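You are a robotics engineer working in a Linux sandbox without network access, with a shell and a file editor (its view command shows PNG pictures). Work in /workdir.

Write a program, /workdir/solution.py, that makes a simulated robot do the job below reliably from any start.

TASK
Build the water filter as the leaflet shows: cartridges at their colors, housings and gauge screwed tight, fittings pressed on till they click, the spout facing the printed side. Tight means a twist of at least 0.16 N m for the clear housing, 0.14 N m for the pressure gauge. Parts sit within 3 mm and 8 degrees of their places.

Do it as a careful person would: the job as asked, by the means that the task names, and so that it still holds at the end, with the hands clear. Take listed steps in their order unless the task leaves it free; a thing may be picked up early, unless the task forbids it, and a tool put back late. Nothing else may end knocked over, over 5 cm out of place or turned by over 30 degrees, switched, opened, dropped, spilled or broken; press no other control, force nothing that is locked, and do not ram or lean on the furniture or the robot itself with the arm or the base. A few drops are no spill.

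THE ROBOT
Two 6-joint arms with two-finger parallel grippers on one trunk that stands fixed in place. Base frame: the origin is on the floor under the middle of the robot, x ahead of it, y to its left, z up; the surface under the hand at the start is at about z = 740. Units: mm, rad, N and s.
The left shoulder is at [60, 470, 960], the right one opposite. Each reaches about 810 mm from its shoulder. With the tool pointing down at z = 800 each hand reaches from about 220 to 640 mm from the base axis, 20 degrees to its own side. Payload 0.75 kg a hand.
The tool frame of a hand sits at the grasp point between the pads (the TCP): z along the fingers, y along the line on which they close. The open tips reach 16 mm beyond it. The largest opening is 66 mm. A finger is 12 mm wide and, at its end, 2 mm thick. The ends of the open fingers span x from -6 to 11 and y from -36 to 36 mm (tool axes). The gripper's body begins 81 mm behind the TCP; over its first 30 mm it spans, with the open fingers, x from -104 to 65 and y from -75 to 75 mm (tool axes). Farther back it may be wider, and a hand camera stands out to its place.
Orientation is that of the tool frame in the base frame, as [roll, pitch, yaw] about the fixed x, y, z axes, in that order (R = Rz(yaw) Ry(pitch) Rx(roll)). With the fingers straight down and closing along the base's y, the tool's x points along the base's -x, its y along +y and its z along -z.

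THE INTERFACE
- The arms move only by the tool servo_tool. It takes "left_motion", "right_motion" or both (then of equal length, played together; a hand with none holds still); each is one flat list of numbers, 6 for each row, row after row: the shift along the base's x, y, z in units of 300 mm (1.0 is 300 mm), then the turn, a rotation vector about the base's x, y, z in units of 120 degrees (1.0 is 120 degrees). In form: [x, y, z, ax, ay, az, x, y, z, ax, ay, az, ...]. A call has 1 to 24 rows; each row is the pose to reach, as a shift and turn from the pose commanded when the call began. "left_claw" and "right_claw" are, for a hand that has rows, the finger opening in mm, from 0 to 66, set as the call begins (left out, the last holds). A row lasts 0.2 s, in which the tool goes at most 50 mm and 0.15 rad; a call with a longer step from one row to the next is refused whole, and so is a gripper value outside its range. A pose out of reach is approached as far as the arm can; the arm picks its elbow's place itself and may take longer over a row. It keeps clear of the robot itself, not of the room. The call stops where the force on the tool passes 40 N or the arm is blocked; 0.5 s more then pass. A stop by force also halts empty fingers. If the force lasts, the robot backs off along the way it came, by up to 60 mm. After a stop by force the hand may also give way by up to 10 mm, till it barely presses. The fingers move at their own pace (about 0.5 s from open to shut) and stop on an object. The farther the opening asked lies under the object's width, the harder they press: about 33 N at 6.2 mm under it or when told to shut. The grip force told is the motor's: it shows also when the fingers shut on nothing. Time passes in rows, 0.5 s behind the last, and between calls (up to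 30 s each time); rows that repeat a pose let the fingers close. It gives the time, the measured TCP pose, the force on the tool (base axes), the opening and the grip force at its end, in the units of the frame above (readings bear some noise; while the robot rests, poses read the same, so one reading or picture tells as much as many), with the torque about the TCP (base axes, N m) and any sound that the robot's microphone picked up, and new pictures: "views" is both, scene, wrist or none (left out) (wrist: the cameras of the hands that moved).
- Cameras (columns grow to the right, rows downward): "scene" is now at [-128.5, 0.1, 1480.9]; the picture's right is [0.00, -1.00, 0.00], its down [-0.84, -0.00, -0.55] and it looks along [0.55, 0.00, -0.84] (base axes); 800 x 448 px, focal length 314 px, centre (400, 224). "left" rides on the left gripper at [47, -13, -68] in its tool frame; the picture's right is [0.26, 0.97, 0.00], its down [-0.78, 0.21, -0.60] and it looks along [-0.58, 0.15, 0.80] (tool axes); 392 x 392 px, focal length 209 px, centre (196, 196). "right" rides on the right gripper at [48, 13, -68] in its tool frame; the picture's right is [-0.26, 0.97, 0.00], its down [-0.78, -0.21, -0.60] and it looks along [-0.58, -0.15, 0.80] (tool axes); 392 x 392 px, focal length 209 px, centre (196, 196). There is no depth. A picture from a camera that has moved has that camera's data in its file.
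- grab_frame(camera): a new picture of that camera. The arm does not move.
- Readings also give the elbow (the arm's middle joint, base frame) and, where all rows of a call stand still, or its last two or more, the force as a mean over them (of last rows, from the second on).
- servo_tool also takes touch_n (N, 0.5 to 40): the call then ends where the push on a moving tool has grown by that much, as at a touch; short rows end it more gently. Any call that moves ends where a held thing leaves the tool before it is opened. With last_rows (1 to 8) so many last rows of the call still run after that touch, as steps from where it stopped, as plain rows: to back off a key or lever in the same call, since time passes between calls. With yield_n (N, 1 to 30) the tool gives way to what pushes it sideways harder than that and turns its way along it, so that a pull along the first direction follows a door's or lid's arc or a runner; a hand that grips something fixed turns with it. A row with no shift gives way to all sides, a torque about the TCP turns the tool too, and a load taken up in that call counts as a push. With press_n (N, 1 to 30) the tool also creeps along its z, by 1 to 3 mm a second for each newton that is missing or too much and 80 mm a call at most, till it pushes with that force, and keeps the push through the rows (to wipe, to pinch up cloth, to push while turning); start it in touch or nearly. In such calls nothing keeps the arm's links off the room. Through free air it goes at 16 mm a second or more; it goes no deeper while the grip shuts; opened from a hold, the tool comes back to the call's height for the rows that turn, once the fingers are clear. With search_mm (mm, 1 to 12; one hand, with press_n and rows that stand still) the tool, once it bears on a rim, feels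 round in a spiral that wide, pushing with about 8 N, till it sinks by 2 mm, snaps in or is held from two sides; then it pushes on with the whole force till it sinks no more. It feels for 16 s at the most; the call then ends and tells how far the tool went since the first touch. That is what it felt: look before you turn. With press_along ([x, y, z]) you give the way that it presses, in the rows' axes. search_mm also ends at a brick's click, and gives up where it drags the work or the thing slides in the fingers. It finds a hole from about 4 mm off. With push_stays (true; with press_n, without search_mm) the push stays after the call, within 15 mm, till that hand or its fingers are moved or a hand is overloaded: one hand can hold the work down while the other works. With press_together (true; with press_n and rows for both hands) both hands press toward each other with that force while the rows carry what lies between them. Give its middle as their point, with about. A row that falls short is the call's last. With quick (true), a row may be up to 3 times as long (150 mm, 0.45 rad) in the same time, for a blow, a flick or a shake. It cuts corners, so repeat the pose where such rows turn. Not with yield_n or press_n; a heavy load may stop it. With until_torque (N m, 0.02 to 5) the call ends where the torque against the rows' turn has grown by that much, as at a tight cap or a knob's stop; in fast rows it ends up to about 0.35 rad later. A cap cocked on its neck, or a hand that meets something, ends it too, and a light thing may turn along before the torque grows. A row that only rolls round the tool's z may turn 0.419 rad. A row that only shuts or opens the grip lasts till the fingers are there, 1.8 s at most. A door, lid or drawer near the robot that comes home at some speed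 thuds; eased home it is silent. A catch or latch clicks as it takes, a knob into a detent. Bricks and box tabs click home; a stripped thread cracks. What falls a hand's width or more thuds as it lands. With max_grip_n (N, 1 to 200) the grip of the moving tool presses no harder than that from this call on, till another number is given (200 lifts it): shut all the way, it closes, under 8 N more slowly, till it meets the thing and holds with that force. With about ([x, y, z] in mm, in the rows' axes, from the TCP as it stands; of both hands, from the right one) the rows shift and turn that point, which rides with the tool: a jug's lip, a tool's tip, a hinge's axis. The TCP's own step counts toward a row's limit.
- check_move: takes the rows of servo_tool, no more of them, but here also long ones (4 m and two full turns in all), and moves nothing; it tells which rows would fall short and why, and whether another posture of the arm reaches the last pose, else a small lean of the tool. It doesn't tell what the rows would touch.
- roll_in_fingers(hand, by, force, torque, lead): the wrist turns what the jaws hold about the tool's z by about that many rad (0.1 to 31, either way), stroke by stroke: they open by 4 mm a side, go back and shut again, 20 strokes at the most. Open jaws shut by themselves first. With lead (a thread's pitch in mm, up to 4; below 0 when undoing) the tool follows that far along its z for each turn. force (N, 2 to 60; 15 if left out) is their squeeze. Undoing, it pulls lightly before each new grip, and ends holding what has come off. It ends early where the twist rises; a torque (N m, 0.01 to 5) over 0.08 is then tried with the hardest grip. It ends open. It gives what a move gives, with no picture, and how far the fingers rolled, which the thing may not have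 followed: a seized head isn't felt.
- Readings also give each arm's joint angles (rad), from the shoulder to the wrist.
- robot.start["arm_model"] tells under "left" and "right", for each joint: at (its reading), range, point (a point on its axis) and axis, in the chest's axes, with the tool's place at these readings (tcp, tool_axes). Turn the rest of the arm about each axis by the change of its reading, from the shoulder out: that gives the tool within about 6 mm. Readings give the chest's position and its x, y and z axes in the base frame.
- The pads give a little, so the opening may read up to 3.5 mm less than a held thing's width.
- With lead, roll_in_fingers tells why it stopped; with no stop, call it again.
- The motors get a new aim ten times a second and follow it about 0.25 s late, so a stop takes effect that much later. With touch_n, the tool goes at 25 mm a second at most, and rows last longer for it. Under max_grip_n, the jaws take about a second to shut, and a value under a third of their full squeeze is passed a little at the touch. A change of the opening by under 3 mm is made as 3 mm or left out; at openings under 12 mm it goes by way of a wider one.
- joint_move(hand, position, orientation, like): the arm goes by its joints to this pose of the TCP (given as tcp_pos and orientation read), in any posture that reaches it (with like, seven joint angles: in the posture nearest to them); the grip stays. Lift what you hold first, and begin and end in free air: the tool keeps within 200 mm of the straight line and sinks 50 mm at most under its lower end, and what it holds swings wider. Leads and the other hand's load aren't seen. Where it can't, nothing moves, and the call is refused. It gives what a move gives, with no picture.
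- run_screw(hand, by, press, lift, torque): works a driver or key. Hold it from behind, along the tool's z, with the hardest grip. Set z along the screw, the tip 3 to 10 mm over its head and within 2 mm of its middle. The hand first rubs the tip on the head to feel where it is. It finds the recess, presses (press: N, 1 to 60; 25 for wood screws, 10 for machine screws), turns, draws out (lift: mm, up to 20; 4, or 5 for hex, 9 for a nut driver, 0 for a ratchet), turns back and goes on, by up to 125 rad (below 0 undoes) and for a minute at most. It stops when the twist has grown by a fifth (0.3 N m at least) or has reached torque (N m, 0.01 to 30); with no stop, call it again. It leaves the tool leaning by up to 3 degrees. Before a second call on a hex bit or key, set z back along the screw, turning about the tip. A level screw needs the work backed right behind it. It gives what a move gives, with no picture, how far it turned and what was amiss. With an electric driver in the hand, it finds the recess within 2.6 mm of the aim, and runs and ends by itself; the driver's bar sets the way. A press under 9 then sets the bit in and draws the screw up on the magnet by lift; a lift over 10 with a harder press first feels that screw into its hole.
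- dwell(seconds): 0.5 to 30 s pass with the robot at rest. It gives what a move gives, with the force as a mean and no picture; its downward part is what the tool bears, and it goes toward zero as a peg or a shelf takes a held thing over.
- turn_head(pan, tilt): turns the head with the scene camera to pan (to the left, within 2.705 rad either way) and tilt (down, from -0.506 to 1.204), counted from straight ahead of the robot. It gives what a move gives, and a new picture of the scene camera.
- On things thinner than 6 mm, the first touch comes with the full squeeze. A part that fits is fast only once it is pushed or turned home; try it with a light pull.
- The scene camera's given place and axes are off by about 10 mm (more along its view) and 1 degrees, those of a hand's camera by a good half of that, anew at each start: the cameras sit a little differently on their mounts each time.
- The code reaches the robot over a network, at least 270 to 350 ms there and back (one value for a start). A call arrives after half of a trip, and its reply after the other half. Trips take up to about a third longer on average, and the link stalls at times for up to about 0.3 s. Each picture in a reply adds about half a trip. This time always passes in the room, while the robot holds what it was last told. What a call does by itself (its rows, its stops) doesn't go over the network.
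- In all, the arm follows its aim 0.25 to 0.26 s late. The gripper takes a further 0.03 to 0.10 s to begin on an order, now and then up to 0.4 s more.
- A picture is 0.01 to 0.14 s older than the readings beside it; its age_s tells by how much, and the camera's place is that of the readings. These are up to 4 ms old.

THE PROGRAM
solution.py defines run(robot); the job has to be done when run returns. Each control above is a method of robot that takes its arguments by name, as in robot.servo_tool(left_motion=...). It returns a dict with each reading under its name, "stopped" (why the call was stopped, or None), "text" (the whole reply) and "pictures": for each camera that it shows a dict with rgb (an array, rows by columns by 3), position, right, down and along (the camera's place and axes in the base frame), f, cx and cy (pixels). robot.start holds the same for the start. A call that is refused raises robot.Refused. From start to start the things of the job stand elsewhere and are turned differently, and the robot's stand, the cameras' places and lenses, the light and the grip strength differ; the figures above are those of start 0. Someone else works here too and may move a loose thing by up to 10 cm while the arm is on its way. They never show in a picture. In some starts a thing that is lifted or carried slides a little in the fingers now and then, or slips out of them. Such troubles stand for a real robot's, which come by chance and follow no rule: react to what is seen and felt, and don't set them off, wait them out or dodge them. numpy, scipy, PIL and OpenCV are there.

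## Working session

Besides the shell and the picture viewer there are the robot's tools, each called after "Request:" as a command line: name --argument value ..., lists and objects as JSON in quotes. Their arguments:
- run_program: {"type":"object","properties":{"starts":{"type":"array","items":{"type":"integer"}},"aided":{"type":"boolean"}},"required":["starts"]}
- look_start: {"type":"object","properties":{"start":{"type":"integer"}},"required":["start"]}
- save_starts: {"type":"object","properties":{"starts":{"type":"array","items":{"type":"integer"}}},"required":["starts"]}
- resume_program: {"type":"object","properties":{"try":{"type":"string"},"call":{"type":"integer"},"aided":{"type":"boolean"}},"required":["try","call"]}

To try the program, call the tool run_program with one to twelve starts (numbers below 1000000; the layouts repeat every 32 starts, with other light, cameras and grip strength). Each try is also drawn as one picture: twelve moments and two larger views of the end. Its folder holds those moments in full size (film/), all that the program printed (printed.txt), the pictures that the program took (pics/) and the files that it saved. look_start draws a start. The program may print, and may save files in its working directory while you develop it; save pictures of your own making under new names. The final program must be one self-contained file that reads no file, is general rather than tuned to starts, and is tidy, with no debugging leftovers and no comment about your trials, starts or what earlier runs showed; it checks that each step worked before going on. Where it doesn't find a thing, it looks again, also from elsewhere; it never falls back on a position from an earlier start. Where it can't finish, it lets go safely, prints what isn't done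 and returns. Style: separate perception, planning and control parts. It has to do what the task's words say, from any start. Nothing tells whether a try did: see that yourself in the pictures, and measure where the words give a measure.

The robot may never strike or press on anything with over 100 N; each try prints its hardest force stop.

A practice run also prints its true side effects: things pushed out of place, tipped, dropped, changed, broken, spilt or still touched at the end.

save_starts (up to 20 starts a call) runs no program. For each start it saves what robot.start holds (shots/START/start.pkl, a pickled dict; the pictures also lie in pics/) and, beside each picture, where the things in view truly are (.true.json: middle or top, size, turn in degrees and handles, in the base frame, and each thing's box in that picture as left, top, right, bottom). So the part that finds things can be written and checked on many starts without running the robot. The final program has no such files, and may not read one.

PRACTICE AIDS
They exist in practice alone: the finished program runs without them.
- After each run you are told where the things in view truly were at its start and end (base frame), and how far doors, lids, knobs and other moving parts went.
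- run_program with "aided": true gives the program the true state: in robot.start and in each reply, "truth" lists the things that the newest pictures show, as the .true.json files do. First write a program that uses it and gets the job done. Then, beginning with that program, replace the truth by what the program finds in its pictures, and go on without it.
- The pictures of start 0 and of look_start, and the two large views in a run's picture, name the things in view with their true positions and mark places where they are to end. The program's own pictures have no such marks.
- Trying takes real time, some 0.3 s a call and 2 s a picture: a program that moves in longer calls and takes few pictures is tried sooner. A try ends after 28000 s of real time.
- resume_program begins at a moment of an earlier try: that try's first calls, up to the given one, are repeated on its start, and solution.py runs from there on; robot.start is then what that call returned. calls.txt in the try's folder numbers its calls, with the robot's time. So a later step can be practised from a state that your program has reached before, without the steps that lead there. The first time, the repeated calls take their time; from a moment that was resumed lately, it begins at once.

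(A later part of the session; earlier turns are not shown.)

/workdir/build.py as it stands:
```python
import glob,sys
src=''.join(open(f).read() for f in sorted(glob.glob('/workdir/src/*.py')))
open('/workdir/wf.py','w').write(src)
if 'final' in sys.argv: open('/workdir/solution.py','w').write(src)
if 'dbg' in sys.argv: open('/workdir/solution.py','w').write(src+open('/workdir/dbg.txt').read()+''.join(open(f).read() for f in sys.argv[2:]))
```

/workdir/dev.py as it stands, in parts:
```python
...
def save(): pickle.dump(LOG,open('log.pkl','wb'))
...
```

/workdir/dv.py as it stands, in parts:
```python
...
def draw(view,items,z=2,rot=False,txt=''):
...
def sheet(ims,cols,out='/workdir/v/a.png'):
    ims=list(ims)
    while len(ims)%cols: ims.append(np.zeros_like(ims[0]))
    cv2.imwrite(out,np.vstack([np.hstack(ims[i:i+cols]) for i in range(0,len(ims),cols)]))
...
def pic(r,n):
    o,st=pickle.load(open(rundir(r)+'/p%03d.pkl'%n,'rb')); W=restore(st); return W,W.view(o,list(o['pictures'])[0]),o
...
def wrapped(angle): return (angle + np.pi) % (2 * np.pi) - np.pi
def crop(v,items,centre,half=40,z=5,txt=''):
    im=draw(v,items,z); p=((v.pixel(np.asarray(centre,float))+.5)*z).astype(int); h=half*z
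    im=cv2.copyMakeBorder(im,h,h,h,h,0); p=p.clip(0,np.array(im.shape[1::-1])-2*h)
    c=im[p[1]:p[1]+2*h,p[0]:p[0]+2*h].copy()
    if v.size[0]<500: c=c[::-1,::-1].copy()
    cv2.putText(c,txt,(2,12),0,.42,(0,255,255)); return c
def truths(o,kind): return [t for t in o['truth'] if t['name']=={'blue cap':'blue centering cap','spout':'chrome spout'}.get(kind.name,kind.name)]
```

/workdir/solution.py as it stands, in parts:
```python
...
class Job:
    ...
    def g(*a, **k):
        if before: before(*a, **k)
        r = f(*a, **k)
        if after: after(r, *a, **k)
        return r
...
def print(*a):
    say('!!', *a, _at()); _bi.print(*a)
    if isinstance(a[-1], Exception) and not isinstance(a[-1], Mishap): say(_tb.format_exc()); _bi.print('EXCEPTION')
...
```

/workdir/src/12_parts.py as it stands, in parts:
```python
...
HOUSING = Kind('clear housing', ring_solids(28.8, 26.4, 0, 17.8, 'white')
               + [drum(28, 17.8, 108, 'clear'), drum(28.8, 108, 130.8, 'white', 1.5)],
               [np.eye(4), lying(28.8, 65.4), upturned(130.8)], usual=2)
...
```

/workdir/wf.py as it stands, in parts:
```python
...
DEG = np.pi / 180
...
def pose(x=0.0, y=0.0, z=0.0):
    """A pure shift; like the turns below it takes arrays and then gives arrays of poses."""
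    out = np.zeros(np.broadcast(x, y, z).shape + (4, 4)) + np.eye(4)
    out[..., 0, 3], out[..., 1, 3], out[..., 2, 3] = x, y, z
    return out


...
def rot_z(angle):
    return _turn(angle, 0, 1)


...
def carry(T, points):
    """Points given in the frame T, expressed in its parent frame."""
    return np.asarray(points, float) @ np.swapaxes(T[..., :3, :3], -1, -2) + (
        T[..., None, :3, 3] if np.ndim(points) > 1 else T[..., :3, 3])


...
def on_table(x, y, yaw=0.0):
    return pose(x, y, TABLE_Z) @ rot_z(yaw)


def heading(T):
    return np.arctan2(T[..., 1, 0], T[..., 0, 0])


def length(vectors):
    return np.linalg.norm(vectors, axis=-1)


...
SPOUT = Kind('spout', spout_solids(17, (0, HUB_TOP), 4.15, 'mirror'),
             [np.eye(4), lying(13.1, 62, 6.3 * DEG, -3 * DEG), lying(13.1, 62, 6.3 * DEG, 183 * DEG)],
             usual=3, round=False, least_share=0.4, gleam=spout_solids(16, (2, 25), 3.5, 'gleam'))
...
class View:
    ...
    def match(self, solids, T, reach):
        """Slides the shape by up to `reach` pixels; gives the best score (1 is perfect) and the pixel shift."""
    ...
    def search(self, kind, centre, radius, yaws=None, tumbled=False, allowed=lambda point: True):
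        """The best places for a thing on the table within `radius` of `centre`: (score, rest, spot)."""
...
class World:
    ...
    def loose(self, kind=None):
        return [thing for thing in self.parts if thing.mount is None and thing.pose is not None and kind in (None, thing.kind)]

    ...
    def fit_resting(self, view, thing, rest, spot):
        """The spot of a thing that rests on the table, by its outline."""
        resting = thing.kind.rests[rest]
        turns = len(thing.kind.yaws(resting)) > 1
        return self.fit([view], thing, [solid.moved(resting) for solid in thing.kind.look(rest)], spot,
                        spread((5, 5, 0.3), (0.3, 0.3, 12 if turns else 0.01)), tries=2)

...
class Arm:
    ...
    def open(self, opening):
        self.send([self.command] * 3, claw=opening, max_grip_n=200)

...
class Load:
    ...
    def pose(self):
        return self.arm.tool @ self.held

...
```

View /workdir/v/a.png

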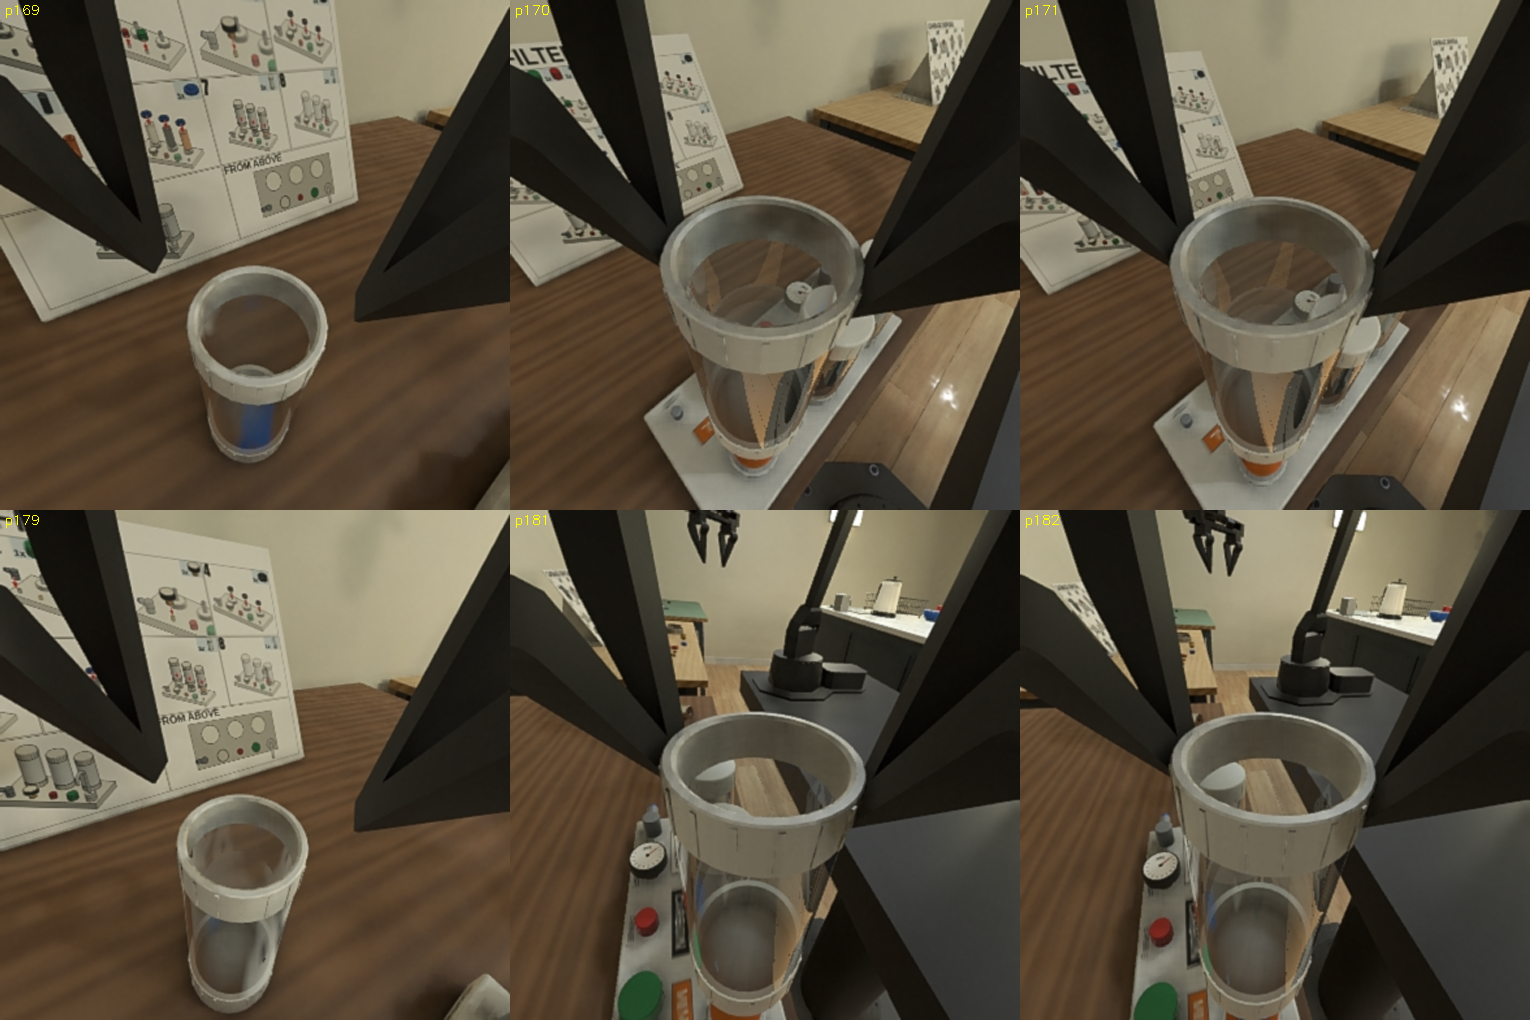

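```bash
cd /workdir; sed -n '1,128p' src/12_parts.py; cat > t93.py <<'E'
from dv import *
W,v,o=pic('045_start92',164)
th=[t for t in W.parts if t.kind is HOUSING and t.mount is None][0]
print(th.spot[:2,3],heading(th.spot)/DEG,[ (t['centre'],t['yaw']) for t in truths(o,HOUSING)])
F=v.search(HOUSING,th.spot[:2,3],60)
ims=[]
for sc,rest,spot in F[:10]:
    f=W.fit_resting(v,th,rest,spot); g=W.fit_resting(v,th,rest,f.pose@rot_z(np.pi))
    print('%.2f'%sc,rest,spot[:2,3],round(heading(spot)/DEG),'fit %.2f %d'%(f.share,f.points),round(heading(f.pose)/DEG),'flip %.2f %d'%(g.share,g.points))
    if not ims: ims=[draw(v,[(HOUSING.solids,x.pose@HOUSING.rests[rest],[])],2,True) for x in (f,g)]
sheet(ims,2)
E
python3 t93.py
```

```text
def ring_solids(outer, inner, bottom, top, material, bevel=0.0):
    levels = {(bottom, bevel), (bottom + bevel, 0), (top - bevel, 0), (top, bevel)}
    return [Solid(np.array([(r * np.cos(a), r * np.sin(a), z) for z, inset in sorted(levels)
                            for r, angles in ((outer - inset, arc), (inner + inset, arc[[0, -1]])) for a in angles]), material)
            for arc in (np.arange(12)[:, None] + np.linspace(0, 1, 4)) * 30 * DEG]


HUB_TOP = 28.0


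def spout_solids(hub, hub_ends, tube, material):
    arch = [(24.2 * (1 - np.cos(a)), 104.7 + 24.2 * np.sin(a)) for a in np.linspace(0, np.pi, 9)]
    line = [(0, hub_ends[1])] + arch + [(48.4, 94.5)]
    return [drum(hub, *hub_ends, material, 1)] + [rod(tube, a, b, material) for a, b in zip(line, line[1:])]


def lying(height, middle, pitch=0.0, roll=0.0):
    """A part on its side, its axis along x; the point at `middle` on its axis is `height` over the origin."""
    return pose(z=height) @ rot_y(np.pi / 2 + pitch) @ rot_z(np.pi / 2 + roll) @ pose(z=-middle)


def upturned(height):
    return pose(z=height) @ rot_x(np.pi)


@dataclass(eq=False)
class Kind:
    """A sort of thing. Its frame has z up and its origin under its axis, as it sits in the filter.

    `rests` are its poses on the table, upright first; beyond the `usual` number it is in them only after a tumble.
    `hollow` tells ends apart that have one outline: two radii, and how much darker the first is at least at the open end.
    """
    name: str
    solids: list
    rests: list = field(default_factory=lambda: [np.eye(4)])
    usual: int = 1
    round: bool = True
    least_share: float = 0.55
    gleam: list = None
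    hollow: tuple = None
    reversible: bool = False

    def look(self, rest):
        """The solids that show in a picture: of a mirror lying on the table only what reflects the room."""
        return self.gleam if self.gleam and rest else self.solids

    def least_score(self, rest):
        """How well the colours match at the least where the thing really is; a standing mirror looks like the table."""
        return 0.1 if self.gleam and not rest else 0.27

    @cached_property
    def vertices(self):
        return np.vstack([solid.vertices for solid in self.solids])

    @cached_property
    def skin(self):
        return surface_points(self.solids, 10)

    @cached_property
    def height(self):
        return self.vertices[:, 2].max()

    @cached_property
    def radius(self):
        return length(self.vertices[:, :2]).max()

    @cached_property
    def middle(self):
        return np.array([0, 0, self.height / 2])

    def flipped(self, T):
        """The pose T turned end over end."""
        return T @ upturned(self.height)

    def alike(self, T, count=24):
        """All poses that put this sort of thing into the same space as T does."""
        return T[..., None, :, :] @ rot_z(np.linspace(0, 2 * np.pi, count if self.round else 1, endpoint=False))

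    @cached_property
    def turns(self):
        """All turns that make no difference to it."""
        return np.concatenate([self.alike(T) for T in [np.eye(4)] + [self.flipped(np.eye(4))] * self.reversible])

    def yaws(self, rest):
        """The turns on the table that look different."""
        if self.round and abs(rest[2, 2]) > 0.99:
            return np.zeros(1)
        extent = length(carry(rest, self.vertices)[:, :2]).max()
        return np.linspace(0, 2 * np.pi, 4 * int(2 + extent / 9), endpoint=False)


def cartridge(colour):
    return Kind(colour + ' cartridge', [drum(19.8, 0, 90, colour, 1), drum(7, 90, 90.05, 'mask', sharp=False)],
                [np.eye(4), lying(19.8, 45)], reversible=True)


BASE = Kind('filter base', base_solids(), round=False)
SEAL = Kind('rubber seal', ring_solids(15, 6.5, 0, 9, 'black', 1.2), [np.eye(4), lying(15, 4.5)], reversible=True)
CAP = Kind('blue cap', [drum(23.5, 0, 9, 'blue', 1), drum(11, 9, 17, 'blue')], [np.eye(4), lying(23.5, 4.5), upturned(17)],
           hollow=(18.5, 12.3, 0.12))
CARTRIDGES = [cartridge(colour) for colour in ('white', 'black', 'orange')]
RED_CAP = Kind('red port cap', [drum(10, 0, 19, 'red', 1.5)], [np.eye(4), lying(10, 9.5), upturned(19)], hollow=(2.5, 7, 0.22))
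KNOB = Kind('green flow knob', [drum(15.8, 0, 22, 'green', 1.5)], [np.eye(4), lying(15.8, 11), upturned(22)],
            hollow=(2.5, 8, 0.22))
GAUGE = Kind('pressure gauge', [drum(9.7, 0, 18.5, 'brass'), drum(20, 18.5, 32.4, 'black', 1), drum(18, 32.4, 32.5, 'white'),
                                drum(4.8, -0.05, 0, 'black')],
             [np.eye(4), lying(20, 20), lying(17, 18.5, -32 * DEG), upturned(32.5)])
ELBOW = Kind('inlet elbow', [drum(10.6, 0, 29.7, 'grey', 1), rod(7, (0, 20.7), (23.8, 20.7), 'grey', 1.1),
                             rod(5.5, (23.8, 20.7), (27.7, 20.7), 'blue')],
             [np.eye(4), lying(10.6, 15, roll=-9 * DEG), lying(10.6, 15, roll=189 * DEG), upturned(29.7)], usual=3, round=False)
HOUSING = Kind('clear housing', ring_solids(28.8, 26.4, 0, 17.8, 'white')
               + [drum(28, 17.8, 108, 'clear'), drum(28.8, 108, 130.8, 'white', 1.5)],
               [np.eye(4), lying(28.8, 65.4), upturned(130.8)], usual=2)
SPOUT = Kind('spout', spout_solids(17, (0, HUB_TOP), 4.15, 'mirror'),
             [np.eye(4), lying(13.1, 62, 6.3 * DEG, -3 * DEG), lying(13.1, 62, 6.3 * DEG, 183 * DEG)],
             usual=3, round=False, least_share=0.4, gleam=spout_solids(16, (2, 25), 3.5, 'gleam'))
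LEAFLET = Kind('leaflet', [box((0, 3), (-210, 210), zs, material, material != 'mask').moved(rot_y(28 * DEG))
                           for zs, material in (((0, 110), 'white'), ((110, 302), 'mask'))]
               + [box((8, 195), (-210, 210), (0, 3), 'mask', False)], round=False)
TABLE = Kind('table', [box((-360, 360), (-650, 650), (-1, 0), 'wood')], round=False)
PLATFORM = box((-300, 183), (-700, 700), (765, 833), 'mask', False)
PARTS = [CARTRIDGES[2], CARTRIDGES[0], *[HOUSING] * 3, CARTRIDGES[1], *[CAP] * 3, GAUGE, KNOB, RED_CAP, SPOUT, ELBOW,
         *[SEAL] * 3]


@dataclass(eq=False)
[532.84 -25.17] 99.96549441505508 [([511.0, -33.0, 768.0], 10.0), ([313.0, 39.0, 832.0], -132.0), ([315.0, -49.0, 832.0], 0.0)]
0.65 1 [507.86 -31.07] -80 fit 0.47 142 -80 flip 0.90 183
0.60 1 [510.38 -36.9 ] -80 fit 0.52 159 -81 flip 0.89 181
0.57 1 [512.   -54.93] 100 fit 0.32 69 99 flip 0.23 70
0.56 1 [513.56 -55.75] 100 fit 0.33 71 99 flip 0.24 71
0.52 1 [516.96 -86.33] -80 fit 0.20 45 -85 flip 0.23 35
0.52 1 [507.53 -38.91] 100 fit 0.89 181 100 flip 0.51 153
0.52 1 [516.61 -86.93] -80 fit 0.20 44 -85 flip 0.21 32
0.49 1 [506.82 -26.22] 100 fit 0.89 180 100 flip 0.52 155
0.46 1 [515.69 -93.04] -90 fit 0.19 42 -85 flip 0.22 32
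0.46 1 [514.36 -49.46] 90 fit 0.22 47 93 flip 0.19 57
```

View /workdir/v/a.png

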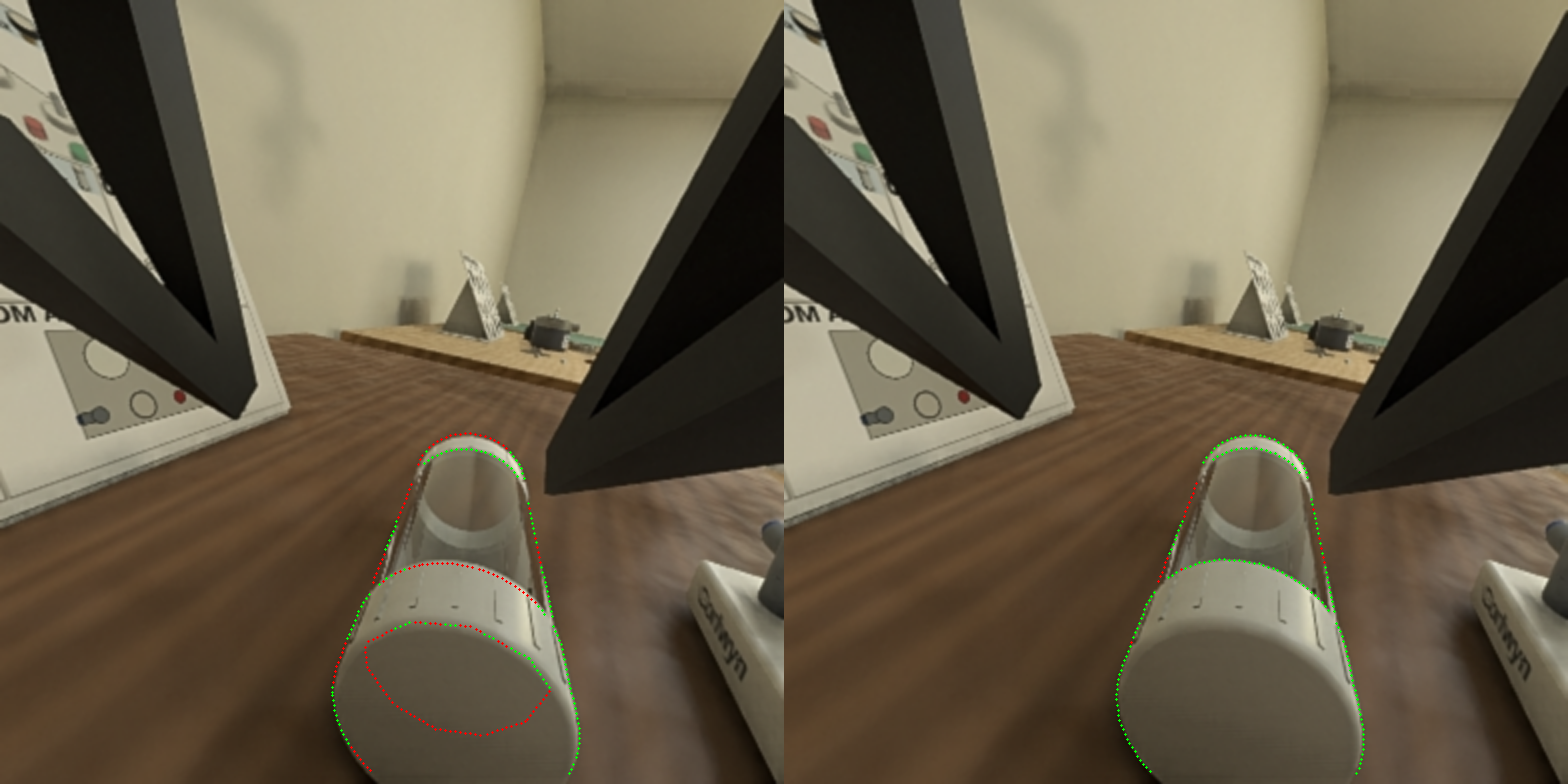

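```bash
cd /workdir; cat > t94.py <<'E'
from dv import *
import re
R=[]
for d in sorted(glob.glob('runs/04[25]_*')):
    seen=set()
    for l in open(d+'/t.txt'):
        m=re.match(r'\s+refine p(\d+) clear housing r(\d+) ok share (\S+) n\d+ \[\s*(\S+)\s+(\S+?)\s*\] rest (\d)',l)
        if not m or (m[1],round(float(m[4])/20)) in seen or int(m[1])<14: continue
        seen.add((m[1],round(float(m[4])/20)))
        W,v,o=pic(d[5:],int(m[1])); xy=np.array([float(m[4]),float(m[5])]); rest=int(m[6])
        T=[t for t in truths(o,HOUSING) if length(xy-t['centre'][:2])<20]
        C=[t for t in W.loose(HOUSING) if length(t.spot[:2,3]-xy)<80]
        if not T or not C: continue
        t=T[0]; th=min(C,key=lambda t:length(t.spot[:2,3]-xy))
        tr={0:0,90:1,180:2}.get(int(round(t['tilt']/90)*90))
        if tr==1 and th.rest!=1: continue
        yaw=heading(th.spot)
        if tr==1 and abs(wrapped(2*(yaw-(t['yaw']+90)*DEG)))>.5: continue
        if tr==1 and abs(wrapped(yaw-(t['yaw']+90)*DEG))>2: yaw+=np.pi
        f=W.fit_resting(v,th,tr,on_table(*xy,yaw)); g=W.fit_resting(v,th,2-tr,f.pose@rot_z(np.pi))
        R.append((int(d.split('start')[1]),int(m[1]),int(m[2]),tr,f.share,f.points,g.share,g.points))
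R=np.array(R); np.save('v/flip.npy',R)
for r in (0,1,2):
    X=R[R[:,3]==r]; d=X[:,4]-X[:,6]; print(r,len(X),np.percentile(d,[0,2,10,25,50,75,100]) if len(X) else '', np.percentile(X[:,5]/X[:,7].clip(1),[0,2,10,50]) if len(X) else '')
print(R[np.argsort(R[:,4]-R[:,6])[:12]])
print(R[R[:,3]==2][:8])
E
timeout 570 python3 t94.py
```

```text
0 151 [0.14 0.22 0.29 0.32 0.35 0.4  0.54] [0.81 0.85 0.92 1.04]
1 36 [-0.46 -0.46 -0.42 -0.38  0.13  0.31  0.54] [0.63 0.63 0.69 0.99]
2 12 [-0.35 -0.34 -0.32 -0.23 -0.13 -0.1   0.38] [1.09 1.13 1.25 1.3 ]
[[ 43.   160.    25.     1.     0.53  68.     0.99  99.  ]
 [ 43.   163.    25.     1.     0.5   65.     0.96  95.  ]
 [ 43.   181.    25.     1.     0.5   64.     0.96  95.  ]
 [ 91.   160.     5.     1.     0.4  149.     0.83 204.  ]
 [ 44.   145.     5.     1.     0.45 170.     0.85 210.  ]
 [ 43.   175.    25.     1.     0.51  60.     0.9   95.  ]
 [ 43.   169.    25.     1.     0.59  78.     0.98  99.  ]
 [ 68.   162.     5.     1.     0.43 166.     0.82 205.  ]
 [ 43.   184.    25.     1.     0.52  58.     0.9   92.  ]
 [ 43.   172.    25.     1.     0.58  75.     0.96  95.  ]
 [ 92.   202.     5.     2.     0.58 150.     0.93 137.  ]
 [ 43.   166.    25.     1.     0.54  62.     0.87  90.  ]]
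[[ 92.   168.     5.     2.     0.73 207.     0.83 157.  ]
 [ 92.   169.     5.     2.     0.71 216.     0.83 169.  ]
 [ 92.   190.     5.     2.     0.74 208.     0.87 160.  ]
 [ 92.   191.     5.     2.     0.74 225.     0.84 170.  ]
 [ 92.   201.     5.     2.     0.69 143.     0.98 111.  ]
 [ 92.   202.     5.     2.     0.58 150.     0.93 137.  ]
 [ 92.   223.     5.     2.     0.71 166.     0.84 130.  ]
 [ 92.   224.     5.     2.     0.72 190.     0.93 140.  ]]
```

```bash
cd /workdir; awk '/STEP spout part/{f=1} f' runs/045_start91/t.txt | cut -c1-180 | grep -v 'base p\|sits' | head -70
```

```text
STEP spout part   [1492 p178 3560s]
    measure p179 spout ok share 0.82 n89 [-0.  -0.1  0.4 -0.6 -0.2  2.5] est-true [-18.1  -0.2  -0.1] tilt 0/1 Tyaw 3
STEP spout part seen  [1494 p179 3568s]
    glide left -0.4 [ 0.4  0.3  0.4  0.  -0.  -0. ] F -0.3 [1499 p180 3577s]
    gripped w 33.0 err [ 0.3  0.9  1.2  0.1  0.  -0.1] q [ 11.  52.  72. -40.  83. 132.] [1500 p180 3583s]
    press False dz -3.3 F 16.7 ft [15.8, 18.4, 17.8] [1511 p180 3639s]
STEP spout part   [1514 p180 3655s]
    measure p181 spout ok share 0.75 n82 [-0.1 -0.2  0.4 -0.3 -0.2 -3.5] est-true [-18.1   1.5  -0.1] tilt 0/0 Tyaw -3
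STEP spout part seen  [1516 p181 3664s]
    glide left 0.1 [-0.8  0.2 -0.1 -0.   0.3 -0.2] F -0.4 [1525 p182 3674s]
    gripped w 33.0 err [-0.3 -0.1  0.3  0.1  0.2 -0.1] q [ 10.  54.  67. -37.  88. 134.] [1526 p182 3679s]
STEP spout part   [1534 p182 3714s]
    measure p183 spout ok share 0.76 n80 [ 0.2 -0.1  0.6 -0.6 -0.3 -1.4] est-true [-17.9   0.9   0.1] tilt 0/1 Tyaw -1
STEP spout part seen  [1536 p183 3725s]
    enter left 5.2 [-1.4  1.9  0.8  0.3 -0.  -0.5] F 4.7 q [ 12.  49.  73. -41.  84. 131.] [1548 p184 3747s]
    press False dz -1.2 F 20.0 ft [8.8, 6.1, 22.4] [1551 p184 3761s]
!! Mishap: the spout does not click [1555 p184 3782s]
STEP spout part   [1560 p184 3788s]
    measure p185 spout ok share 0.80 n88 [-0.1 -0.1  0.2  0.  -0.3 -1.5] est-true [-18.2   1.1  -0.3] tilt 0/0 Tyaw -2
STEP spout part seen  [1562 p185 3797s]
    enter left 5.4 [-1.5 -0.6  0.6  0.1  0.1 -0.6] F 5.7 q [ 13.  43.  85. -47.  72. 127.] [1582 p186 3823s]
    press False dz -0.9 F 12.8 ft [3.1, -0.4, 16.6] [1586 p186 3843s]
!! Mishap: the spout does not click [1590 p186 3863s]
STEP spout part   [1596 p186 3871s]
    measure p187 spout ok share 0.86 n105 [ 0.  -0.2 -0.4 -0.   0.2 -4.1] est-true [-17.4   1.1  -0.9] tilt 0/0 Tyaw -4
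STEP spout part seen  [1599 p187 3881s]
    glide left 0.4 [ 0.8  0.8 -0.4 -0.  -0.4 -0.1] F -0.3 [1610 p188 3896s]
    gripped w 33.4 err [-0.2 -0.5  0.6  0.   0.1 -0.2] q [ 13.  46.  83. -46.  72. 129.] [1613 p188 3903s]
STEP spout part   [1621 p188 3936s]
    measure p189 spout ok share 0.77 n71 [ 0.   0.1 -0.1 -0.  -0.1 -2.1] est-true [-18.    0.4  -0.6] tilt 0/0 Tyaw -1
STEP spout part seen  [1624 p189 3949s]
    enter left 5.8 [-0.6 -0.2  0.2 -0.1 -0.2  0.2] F 4.4 q [ 13.  43.  84. -46.  73. 127.] [1640 p190 3972s]
    press False dz -5.6 F 13.1 ft [0.8, -1.7, 16.8] [1645 p190 3999s]
!! Mishap: the spout does not click [1649 p190 4012s]
STEP spout part   [1655 p190 4019s]
    measure p191 spout ok share 0.88 n100 [ 0.2 -0.3  0.4 -0.4  0.2 -5.9] est-true [-17.3   2.4  -0.1] tilt 0/0 Tyaw -5
STEP spout part seen  [1658 p191 4030s]
    glide left 0.2 [ 0.   0.1 -0.2  0.   0.1 -0.1] F 0.4 [1665 p192 4041s]
    gripped w 32.6 err [-0.1 -0.2  0.6  0.1  0.2 -0.4] q [ 11.  53.  70. -39.  86. 134.] [1666 p192 4047s]
STEP spout part   [1674 p192 4086s]
    measure p193 spout ok share 0.85 n91 [ 0.  -0.2  0.5 -0.2  0.5  0.1] est-true [-17.3   0.3   0. ] tilt 0/1 Tyaw 0
STEP spout part seen  [1678 p193 4098s]
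    enter left 5.4 [ 1.2  1.4  0.6  0.9 -0.7 -0.1] F 7.1 q [ 12.  49.  73. -41.  85. 130.] [1699 p194 4132s]
    press False dz -1.2 F 14.4 ft [9.2, 1.0, 17.0] [1701 p194 4141s]
!! Mishap: the spout does not click [1705 p194 4167s]
STEP spout part   [1711 p194 4173s]
    measure p195 spout ok share 0.88 n111 [ 0.  -0.2 -0.3 -0.1  0.2 -0.5] est-true [-17.7   0.3  -0.8] tilt 0/0 Tyaw 0
STEP spout part seen  [1714 p195 4183s]
    enter left 6.0 [-0.5 -0.3  0.   0.4  0.  -0.3] F 5.5 q [ 12.  49.  73. -41.  84. 131.] [1729 p196 4213s]
    press False dz -0.8 F 16.5 ft [5.9, 1.2, 18.6] [1733 p196 4232s]
!! Mishap: the spout does not click [1737 p196 4251s]
STEP spout part   [1743 p196 4258s]
    measure p197 spout ok share 0.86 n97 [ -0.1  -0.2   0.8   0.1   0.4 -13.4] est-true [-17.6   3.    0.3] tilt 0/0 Tyaw -11
STEP spout part seen  [1746 p197 4269s]
    glide left -0.1 [ 0.7  0.5  0.1 -0.2  0.4 -0.3] F -10.0 [1754 p198 4282s]
    gripped w 32.8 err [ 0.4 -0.6 -0.2 -0.4  0.4 -0.4] q [  9.  55.  64. -35.  91. 136.] [1755 p198 4288s]
STEP spout part   [1759 p198 4312s]
    measure p199 spout ok share 0.85 n105 [-0.2 -0.1  0.2 -0.5 -0.5  2.1] est-true [-18.4  -0.3  -0.3] tilt 0/1 Tyaw 3
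STEP spout part seen  [1761 p199 4320s]
    enter left 5.4 [ 1.2  1.2  0.6  0.4 -0.2  0.1] F 4.7 q [ 14.  42.  89. -50.  70. 127.] [1783 p200 4349s]
    press False dz -0.5 F 15.2 ft [8.1, 9.3, 19.0] [1787 p200 4370s]
!! Mishap: the spout does not click [1791 p200 4389s]
!! Not done, or not surely: spout [1796 p200 4394s]
```

```bash
cd /workdir; cat src/40_control.py; cat t82.py
```

```text
# ========================================================================================= control

class Mishap(Exception):
    """A step did not go as it should."""


class Overload(Mishap):
    """The robot stopped at its force limit; in a stretched arm, friction makes up most of that force."""


TROUBLES = Mishap, ValueError, RuntimeError, cv2.error


class Link:
    """The connection to the robot, its newest reading, and whether a click was heard."""

    def __init__(self, robot):
        self.robot, self.reading, self.clicked = robot, robot.start, False

    def call(self, control, **arguments):
        try:
            self.reading = getattr(self.robot, control)(**arguments)
        except self.robot.Refused as refusal:
            raise Mishap(f'{control} was refused: {refusal}')
        self.clicked |= any(word in str(self.reading.get('heard', '')) for word in ('snap', 'click'))
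        return self.reading

    def overview(self):
        return self.call('turn_head', pan=0.0, tilt=0.87)


STIFFNESS = np.array([43, 265, 227, 10.4, 37.1, 10.4])
EVERY_JOINT = np.ones(6)


class Arm:
    """One soft arm. A joint moves only once its command is beyond the edge of a band of friction around it.

    Poses are true tool poses; `point` is the point of the tool frame that has to be exact.
    """

    def __init__(self, link, hand, calibration):
        self.link, self.hand, self.calibration = link, hand, calibration
        self.bias, self.drag = np.zeros((2, 6)), 5.0
        self.resync()

    def read(self, name):
        return self.link.reading[f'{self.hand}_{name}']

    @property
    def q(self):
        return joint_reading(self.link.reading, self.hand)

    @property
    def tool(self):
        return self.calibration.tool(self.hand, self.q)

    @property
    def width(self):
        return self.read('gripper_width')

    def posture(self, T):
        q = self.calibration.joints(self.hand, T)
        if not ((q > JOINT_LOW) & (q < JOINT_HIGH)).all():
            raise Mishap('a pose is out of reach')
        return q

    def error(self, T, point):
        tool = self.tool
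        return np.r_[carry(T, point) - carry(tool, point), rotation_vector(T @ inverse(tool))]

    def edge(self, q, direction):
        """How far the commands lead the joints when these just slide in the given directions (0: rest mid-band)."""
        weight = gravity_torques(q)
        middle = weight * (0, -0.16, -0.09, -0.56, -0.3, 0) + (0, -0.17, 0, 0, 0, 0)
        half = np.array([0.16, 0.5 + 0.08 * abs(weight[1]), 0.44, 0.15, 0.22, 0.21])
        return (middle + direction * half) * DEG + self.bias[0] * (1 - direction) / 2 + self.bias[1] * (1 + direction) / 2

    def bearing(self):
        """The upward force on the tool, from the torque of the shoulder, less that joint's friction on the way down."""
        axes, origins, frames = joint_axes(self.q)
        return -axes[1] @ np.cross(origins[3], self.read('ft_force')) / length(frames[-1][:2, 3]) - self.drag

    # ---- commands

    def resync(self):
        """Makes the robot's commanded pose a known one, at which the arm rests."""
        self.command = self.q + self.edge(self.q, 0 * EVERY_JOINT)
        T = SHOULDER[self.hand] @ forward(self.command)
        self.link.call('joint_move', hand=self.hand, position=T[:3, 3].tolist(),
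                       orientation=Rotation.from_matrix(T[:3, :3]).as_euler('xyz').tolist(),
                       like=np.insert(self.command * JOINT_SIGN[self.hand], 2, 0).tolist())

    @staticmethod
    def subdivide(commands):
        """The rows that lead through the commands without a step that is too long."""
        rows = []
        for start, end in zip(commands, commands[1:]):
            most_turn, count = (0.4 if np.allclose(start[:5], end[:5], 0, 1e-9) else 0.14), 1
            while True:
                poses = forward(np.linspace(start, end, count + 1))
                steps = np.array([between(A, B) for A, B in zip(poses, poses[1:])])
                excess = max(length(steps[:, :3]).max() / 45, length(steps[:, 3:]).max() / most_turn,
                             np.abs(end - start).max() / count / 0.4)
                if excess <= 1:
                    break
                count = int(count * excess) + 1
            rows += list(np.linspace(start, end, count + 1)[1:])
        return rows

    def send(self, commands, claw=None, **options):
        """Plays joint commands. False if a torque limit ended them."""
        rows = self.subdivide([self.command, *commands])
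        if claw is not None:
            options[self.hand + '_claw'] = float(claw)
        while rows:
            count, start = len(rows) if len(rows) <= 24 else 18, forward(self.command)
            motion = [np.r_[(T - start)[:3, 3] / 300, rotation_vector(T @ inverse(start)) / (120 * DEG)]
                      for T in forward(rows[:count])]
            reading = self.link.call('servo_tool', **{self.hand + '_motion': np.ravel(motion).tolist()}, **options)
            self.command, rows = rows[count - 1], rows[count:]
            if reading['stopped'] or 'out of reach' in reading['text']:
                miss = between(forward(self.command), forward(self.q))
                self.resync()
                if 'the torque grew' in str(reading['stopped']):
                    return False
                if 'passed its limit' in str(reading['stopped']):
                    raise Overload(reading['stopped'])
                if reading['stopped'] or length(miss[:3]) > 20 or length(miss[3:]) > 0.2:
                    raise Mishap(reading['stopped'] or 'a pose is out of reach')
        return True

    def follow(self, postures, **options):
        """Goes through free air by way of these postures, and learns about friction from where it ends."""
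        start = self.q
        steps = np.diff([start, *postures], axis=0)
        commands = [q + self.edge(q, (step / max(0.04 * np.abs(step).max(), 0.02 * DEG)).clip(-1, 1))
                    for q, step in zip(postures, steps)]
        self.send(commands + commands[-1:], **options)
        last, direction = steps[-1], np.sign(steps[-1])
        miss = self.command - self.q - self.edge(self.q, direction)
        sliding = np.abs(last) > max(0.15 * DEG, 0.04 * np.abs(last).max())
        for joint in np.flatnonzero(sliding & (np.abs(miss) < 0.6 * DEG)):
            self.bias[int(last[joint] > 0), joint] += 0.15 * miss[joint]
        self.bias = self.bias.clip(-0.35 * DEG, 0.35 * DEG)
        if last[1] > 0.2 * DEG and self.q[1] - start[1] > DEG:
            self.drag += 0.3 * self.bearing()

    def line(self, T, step=12.0, **options):
        start = self.tool
        change = between(start, T)
        count = int(max(length(change[:3]) / step, length(change[3:]) / 0.12)) + 1
        self.follow([self.posture(blend(start, T, share)) for share in np.linspace(0, 1, count + 1)[1:]], **options)

    def relax(self):
        self.send([self.q + self.edge(self.q, 0 * EVERY_JOINT)])

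    def photograph(self):
        self.send([self.command], views='wrist')
        return self.link.reading

    def grip(self, force):
        self.send([self.command] * (4 if force > 100 else 8 if force > 8 else 14), claw=0, max_grip_n=force)

    def open(self, opening):
        self.send([self.command] * 3, claw=opening, max_grip_n=200)

    def roll(self, angle, pace, **options):
        count = int(abs(angle) / pace) + 1
        return self.send(self.command + np.outer(np.linspace(0, angle, count + 1)[1:], np.eye(6)[5]), **options)

    def strain(self, q, force, point):
        """The command at which the tool, standing at q, presses with the force.

        The elbow rests mid-band, as its friction would read as a large force.
        """
        lead = jacobian(q, point)[:3].T @ force / 1000 / STIFFNESS
        return q + self.edge(q, (lead / (0.3 * DEG)).clip(-1, 1) * (1, 1, 0, 1, 1, 1)) + lead

    def twisting(self):
        """The torque (N m) with which the wrist's last joint pulls beyond its friction."""
        return STIFFNESS[5] * (self.command - self.q - self.edge(self.q, EVERY_JOINT))[5]

    # ---- fine motion

    def correction(self, J, wanted, reluctance, joints):
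        """The joint motion that gives the wanted one, preferring joints that are about to slide, and the lead it needs."""
        q, count = self.q, len(joints)
        lead = self.command - q
        slack = np.r_[(self.edge(q, EVERY_JOINT) - lead)[joints], (lead - self.edge(q, -EVERY_JOINT))[joints]].clip(0)
        penalty = np.diag(1 / np.tile(reluctance, 2) / DEG + slack / (0.37 * DEG) ** 2)
        both = nnls(np.vstack([np.hstack([J, -J]), penalty]), np.r_[wanted, np.zeros(2 * count)], maxiter=500)[0]
        motion = both[:count] - both[count:]
        lead = np.where(motion > 0, slack[:count], -slack[count:]) * np.where(np.abs(motion) > 0.3 * DEG, 1, 0.7)
        return np.where(np.abs(motion) > 0.02 * DEG, 0.8 * motion + lead, 0)

    def nudge(self, T, point):
        weights = 1 / np.array([0.3, 0.3, 0.7, 0.5 * DEG, 0.5 * DEG, 0.7 * DEG])
        self.send([self.command + self.correction(jacobian(self.q, point) * weights[:, None], self.error(T, point) * weights,
                                                  np.full(6, 1.5), np.arange(6))])

    def settle(self, T, point, tolerance=0.7, tries=8):
        for _ in range(tries):
            if length(self.error(T, point) / (1, 1, 2, 1.7 * DEG, 1.7 * DEG, 2.5 * DEG)) < tolerance:
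                break
            self.nudge(T, point)

    def glide(self, T, point, step=3.0, limit=4.0):
        """Creeps straight down to T until it meets something; gives the height that is left."""
        left = -self.error(T, point)[2]
        for _ in range(12 + int(left)):
            if left < 0.6:
                break
            self.nudge(raised(T, max(0, left - step)), point)
            before, left = left, -self.error(T, point)[2]
            if before - left < 0.3 * min(step, before) and self.bearing() > limit:
                break
        return left

    def line_up(self, T, point):
        """Sets all joints but the shoulder so that the shoulder alone will bring the tool down to T."""
        weights, others = 1 / np.array([0.2, 0.2, 0.6 * DEG, 0.6 * DEG, DEG]), np.array([0, 2, 3, 4, 5])
        for _ in range(14):
            q = self.q
            resting = (q + self.edge(q, 0 * EVERY_JOINT))[2]
            for _ in range(3):
                q[1] += (carry(T, point) - carry(self.calibration.tool(self.hand, q), point))[2] / jacobian(q, point)[2, 1]
            tool, J, command = self.calibration.tool(self.hand, q), jacobian(q, point), self.command.copy()
            error = np.r_[(carry(T, point) - carry(tool, point))[:2], rotation_vector(T @ inverse(tool))]
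            if length(error[:2]) > 0.4 or length(error[2:4]) > 1.2 * DEG:
                J = np.delete(J - np.outer(J[:, 1], J[2] / J[2, 1]), 2, 0)[:, others]
                command[others] += self.correction(J * weights[:, None], error * weights, (0.7, 0.4, 1.5, 1.5, 1.5), others)
            elif abs(command[2] - resting) < 0.15 * DEG:
                break
            if command[2] == self.command[2]:
                command[2] = resting
            self.send([command])

    def sink(self, T, point, step=2.0, limit=4.0):
        """Lowers the tool by the shoulder alone to the height of T, until it meets something; gives the height left."""
        left = -self.error(T, point)[2]
        for _ in range(30):
            if left < 0.5:
                break
            q, command = self.q, self.command.copy()
            command[1] = max(command[1], (q + self.edge(q, EVERY_JOINT))[1] - 0.1 * DEG)
            command[1] -= min(left, step) / jacobian(q, point)[2, 1]
            self.send([command])
            before, left = left, -self.error(T, point)[2]
            if before - left < 0.3 * min(step, before) and self.bearing() > limit:
                break
        return left

    def enter(self, T, point, depth, limit):
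        """Passes through T, exactly just below it, and goes on down by `depth`; gives the depth that is left."""
        self.line(raised(T, 5), 5)
        self.line_up(raised(T, -1), point)
        return self.sink(raised(T, -depth), point, limit=limit)

    def haul(self, poses):
        """Pulls something heavy along the tool poses, taking most of its weight off the table meanwhile."""
        start, lift, stops = self.tool, jacobian(self.q, PAD)[:3].T @ (0, 0, 5) / 1000 / STIFFNESS, 0
        lead = lift
        for T in raised(np.array([start, start, *poses, poses[-1]]), 2):
            q = self.posture(T)
            command = q + self.edge(q, ((q - self.q) / (0.3 * DEG)).clip(-1, 1)) + lead
            try:
                self.send(np.linspace(self.command, command, 4 + int(abs(q - self.q)[2] / (0.7 * DEG)))[1:])
                lead = (lead + 0.5 * (q - self.q)).clip(-HAUL_TORQUES / STIFFNESS, HAUL_TORQUES / STIFFNESS)
            except Overload:
                lead, stops = lift, stops + 1
                if stops > 3:
                    raise
        self.line(poses[-1])


HAUL_TORQUES = np.array([5, 4, 3, 1.5, 2, 1])
from dv import *
import re
def C(d): return {int(l.split()[0]):(l.split()[1],np.array(l.split()[2:],float)) for l in open(d+'/c.txt')}
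for d in sorted(glob.glob(sys.argv[1]+'_*')):
    L=open(d+'/t.txt').read().split('\n'); c=C(d)
    I=[i for i,l in enumerate(L) if l.startswith('STEP spout part seen')]
    for i in I:
        j=next((k for k in range(i+1,len(L)) if L[k].startswith('STEP')),len(L)); B=L[i:j]
        g=[l for l in B if 'enter left' in l]; p=[l for l in B if 'press ' in l]
        if not g or not p: continue
        n0,pn=map(int,re.search(r'\[(\d+) p(\d+) \d+s\]$',g[0]).groups()); n1=int(re.search(r'\[(\d+) p\d+ \d+s\]$',p[0])[1])
        before=[l for l in L[:i] if 'measure p' in l][-1]; after=[l for l in L[j:] if 'measure p' in l][0]
        W,v,o=pic(d.split('/')[1],pn); h='left' if c[n0][0]=='l' else 'right'
        T0=W.calibration.tool(h,c[n0][1][6:12]*DEG); f=T0[:3,2]*(1,1,0); f/=length(f); R=np.array([f,np.cross((0,0,1),f),(0,0,1)])
        hub=carry(W.base.pose,(124,-44,27+28))
        print(d[5:],'before',before.split(']')[0].split()[-1],'after',after.split(']')[0].split()[-1],'q',c[n0][1][6:12].round(),'lean',round(lean(T0)/DEG))
        for n in range(n0-1,n1+4):
            if n in c:
                T=W.calibration.tool(h,c[n][1][6:12]*DEG); print('     ',n,(R@(carry(T,FINGERTIP)-hub)).round(1),(R@rotation_vector(T@inverse(T0))/DEG).round(1),(R@c[n][1][12:15]).round(),c[n][1][-1])
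```

```bash
cd /workdir; python3 t82.py runs/045 | awk '/^045/{f=($1~/start91|start74/)} f' | cut -c1-110; cat > t95.py <<'E'
from dv import *
ims=[]
for n in (181,184,186,190):
    W,v,o=pic('045_start91',n); th=[t for t in W.parts if t.kind is SPOUT][0]
    ims.append(crop(v,[],carry(th.pose,(0,0,25)),90,2,'p%d'%n))
sheet(ims,4)
E
python3 t95.py
```

```text
045_start74 before -0.3 after -95.2 q [-24.  33. 107. -60.  53. 133.] lean 46
      1638 [-0.4  3.4  4.2] [-0.2  0.2  0. ] [-0. -3.  8.] 14.1
      1639 [-0.   3.5  4.3] [-0.  0. -0.] [-0.  1. 10.] 14.4
      1640 [ 4.9 -0.   3.9] [ 0.1  0.4 -1.3] [-0. -0. 14.] 14.1
      1641 [ 9.  -0.6  3.2] [ 0.4  0.9 -1.6] [ 0.  1. 16.] 14.1
      1642 [9.2 0.3 4.7] [ 0.4  0.8 -1.5] [ 0.  0. -1.] 14.4
      1643 [9.2 0.5 5. ] [ 0.6  0.9 -1.7] [-1.  6. -2.] 24.1
      1644 [9.1 0.4 9.9] [ 0.6  0.9 -1.7] [ 1.  8. -8.] 24.1
045_start74 before -2.1 after -3.6 q [-25.  28. 116. -72.  43. 133.] lean 46
      1718 [ 1.1 -0.2  4.2] [0.2 0.1 0.1] [-2. -6.  8.] 14.8
      1719 [ 1.4 -0.9  4. ] [-0.  0.  0.] [-1. -8. 10.] 14.8
      1720 [ 4.5 -3.2  3.7] [ 0.4  0.4 -1.1] [-2. -1. 12.] 14.8
      1721 [ 5.1 -2.8  3.6] [ 0.7  0.7 -1.2] [-4.  7. 16.] 14.4
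      1722 [ 6.5 -3.3  3.6] [ 0.3  0.7 -0.6] [-2.  3. 16.] 15.2
      1723 [ 7.7 -3.4  3.1] [ 0.6  0.7 -0.8] [-4.  6. 19.] 15.2
      1724 [ 7.8 -3.4  3.1] [ 0.2  0.7 -0.4] [-5.  8. 18.] 15.5
      1725 [ 7.4 -3.3  2.5] [ 0.3  0.9 -0.2] [-6. 11. 19.] 15.9
      1726 [ 6.9 -2.6  3.4] [ 0.3  0.8 -0.3] [ 1.  1. -1.] 14.8
      1727 [ 6.6 -2.7  3.2] [ 0.5  0.9 -0.4] [ 0.  0. -2.] 23.7
      1728 [ 6.3 -2.6  6.8] [ 0.5  0.9 -0.4] [ 5.  7. -8.] 23.7
045_start91 before -1.4 after -1.5 q [ 12.  49.  73. -41.  84. 131.] lean 46
      1547 [1.1 0.9 4.4] [-0.1  0.2 -0.3] [  6. -11.   7.] 14.1
      1548 [1.4 1.4 4.4] [-0.  0. -0.] [ 4. -9.  9.] 14.1
      1549 [5.8 0.7 3.8] [-0.4  0.8 -1.3] [ 0. -4. 16.] 14.1
      1550 [7.6 1.7 3.7] [-0.4  1.2 -1.4] [-1. -1. 18.] 14.1
      1551 [10.6  3.3  3. ] [-0.7  1.5 -1. ] [-8.  7. 22.] 14.9
      1552 [10.7  3.   3.8] [-0.9  1.2 -0.8] [-2.  1.  2.] 14.4
      1553 [9.8 3.8 4.3] [-0.8  1.2 -0.7] [-3.  4.  0.] 24.3
      1554 [9.7 3.3 8.6] [-1.   1.4 -0.6] [-3.  8. -8.] 24.3
045_start91 before -1.5 after -4.1 q [ 13.  43.  85. -47.  72. 127.] lean 45
      1581 [-0.3  0.5  4.2] [ 0.   0.1 -0.1] [  3. -10.   8.] 14.1
      1582 [-0.3  0.7  4.1] [ 0.  0. -0.] [  2. -11.  10.] 14.1
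      1583 [-0.1  0.7  3.6] [ 0.4  1.2 -0.9] [-4.  2. 15.] 14.1
      1584 [-0.   0.6  3.4] [ 0.4  1.4 -1. ] [-6.  1. 17.] 14.1
      1585 [0.2 0.6 3.5] [ 0.1  1.6 -0.8] [-8.  3. 18.] 14.1
      1586 [15.  -3.1  3.1] [-0.8  1.2 -2.4] [ 0.  3. 17.] 14.1
      1587 [18.  -3.   3.7] [-0.8  0.8 -2.5] [-0.  2.  1.] 14.2
      1588 [18.2 -2.9  3.9] [-0.5  0.8 -2.7] [-1.  5.  0.] 24.0
      1589 [17.8 -2.5  8. ] [-0.5  1.1 -2.4] [-1.  8. -7.] 24.0
045_start91 before -2.1 after -5.9 q [ 13.  43.  84. -46.  73. 127.] lean 45
      1639 [-0.2  0.2  4.3] [ 0.1  0.1 -0.1] [  2. -10.   8.] 14.9
      1640 [-0.1  0.3  4.2] [ 0.  0. -0.] [ 1. -6.  8.] 14.9
      1641 [ 0.3 -0.1  3.5] [ 0.3  1.3 -0.9] [-4.  0. 15.] 14.9
      1642 [ 0.4 -0.   3.5] [ 0.1  1.5 -1. ] [-7.  3. 18.] 14.9
      1643 [0.6 0.  3.5] [ 0.1  1.6 -0.7] [-8. -1. 19.] 14.9
      1644 [ 6.3 -1.   3.8] [-0.1  1.4 -1.5] [-8.  4. 17.] 14.9
      1645 [25.9 -5.1 -1.5] [-1.2  0.5 -3.2] [ 2.  1. 17.] 15.0
      1646 [26.4 -4.7 -0.6] [-1.2  0.2 -3.1] [ 2. -7.  0.] 15.0
      1647 [25.9 -5.  -1. ] [-1.2  0.4 -3.1] [ 1. -1.  1.] 23.8
      1648 [26.4 -6.2  1.7] [-1.5  0.2 -3.2] [-2. 13. -8.] 23.8
045_start91 before 0.1 after -0.5 q [ 12.  49.  73. -41.  85. 130.] lean 46
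      1698 [-0.1 -0.6  4. ] [ 0.2  0.9 -0. ] [ 4. -8.  8.] 14.7
      1699 [ 1.7 -0.7  4.4] [-0.  0.  0.] [  6. -11.  11.] 14.6
      1700 [ 9.2 -1.5  3.5] [-0.2  0.9 -1.8] [ 4. -6. 15.] 14.6
      1701 [11.9  1.9  3. ] [-0.1  1.5 -1.5] [-3.  9. 17.] 14.6
      1702 [12.6  1.8  4.1] [-0.2  1.1 -1.4] [-2.  3.  1.] 14.6
      1703 [12.7  2.2  4.2] [-0.   1.1 -1.3] [-3.  5. -1.] 23.7
      1704 [12.1  2.5  8.7] [ 0.   1.4 -1.3] [-6. 16. -7.] 23.7
045_start91 before -0.5 after -13.4 q [ 12.  49.  73. -41.  84. 131.] lean 46
      1728 [-0.   0.5  4.3] [ 0.2  0.5 -0.2] [ 3. -5.  6.] 14.6
      1729 [0.2 0.5 4.2] [ 0. -0. -0.] [  6. -11.   9.] 14.6
      1730 [0.8 0.3 3.7] [ 0.   1.1 -0.9] [-2. -2. 16.] 14.6
      1731 [1.  0.4 3.6] [-0.3  1.6 -1.1] [-3. -6. 19.] 14.6
      1732 [1.2 0.6 3.4] [-0.6  1.6 -0.7] [-11.   2.  19.] 14.6
      1733 [13.3  2.8  3.2] [-0.7  1.  -1.6] [-3.  5. 19.] 14.6
      1734 [16.2  3.   3.9] [-0.8  0.4 -1.3] [ 2. -3.  1.] 14.6
      1735 [16.3  3.1  4.2] [-0.8  0.3 -1.3] [-2.  5. -0.] 23.5
      1736 [15.8  3.7  8.9] [-0.8  0.5 -1.2] [-6. 14. -6.] 23.5Traceback (most recent call last):
  File "/workdir/t82.py", line 12, in <module>
    before=[l for l in L[:i] if 'measure p' in l][-1]; after=[l for l in L[j:] if 'measure p' in l][0]
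                                                             ~~~~~~~~~~~~~~~~~~~~~~~~~~~~~~~~~~~~~~^^^
IndexError: list index out of range
```

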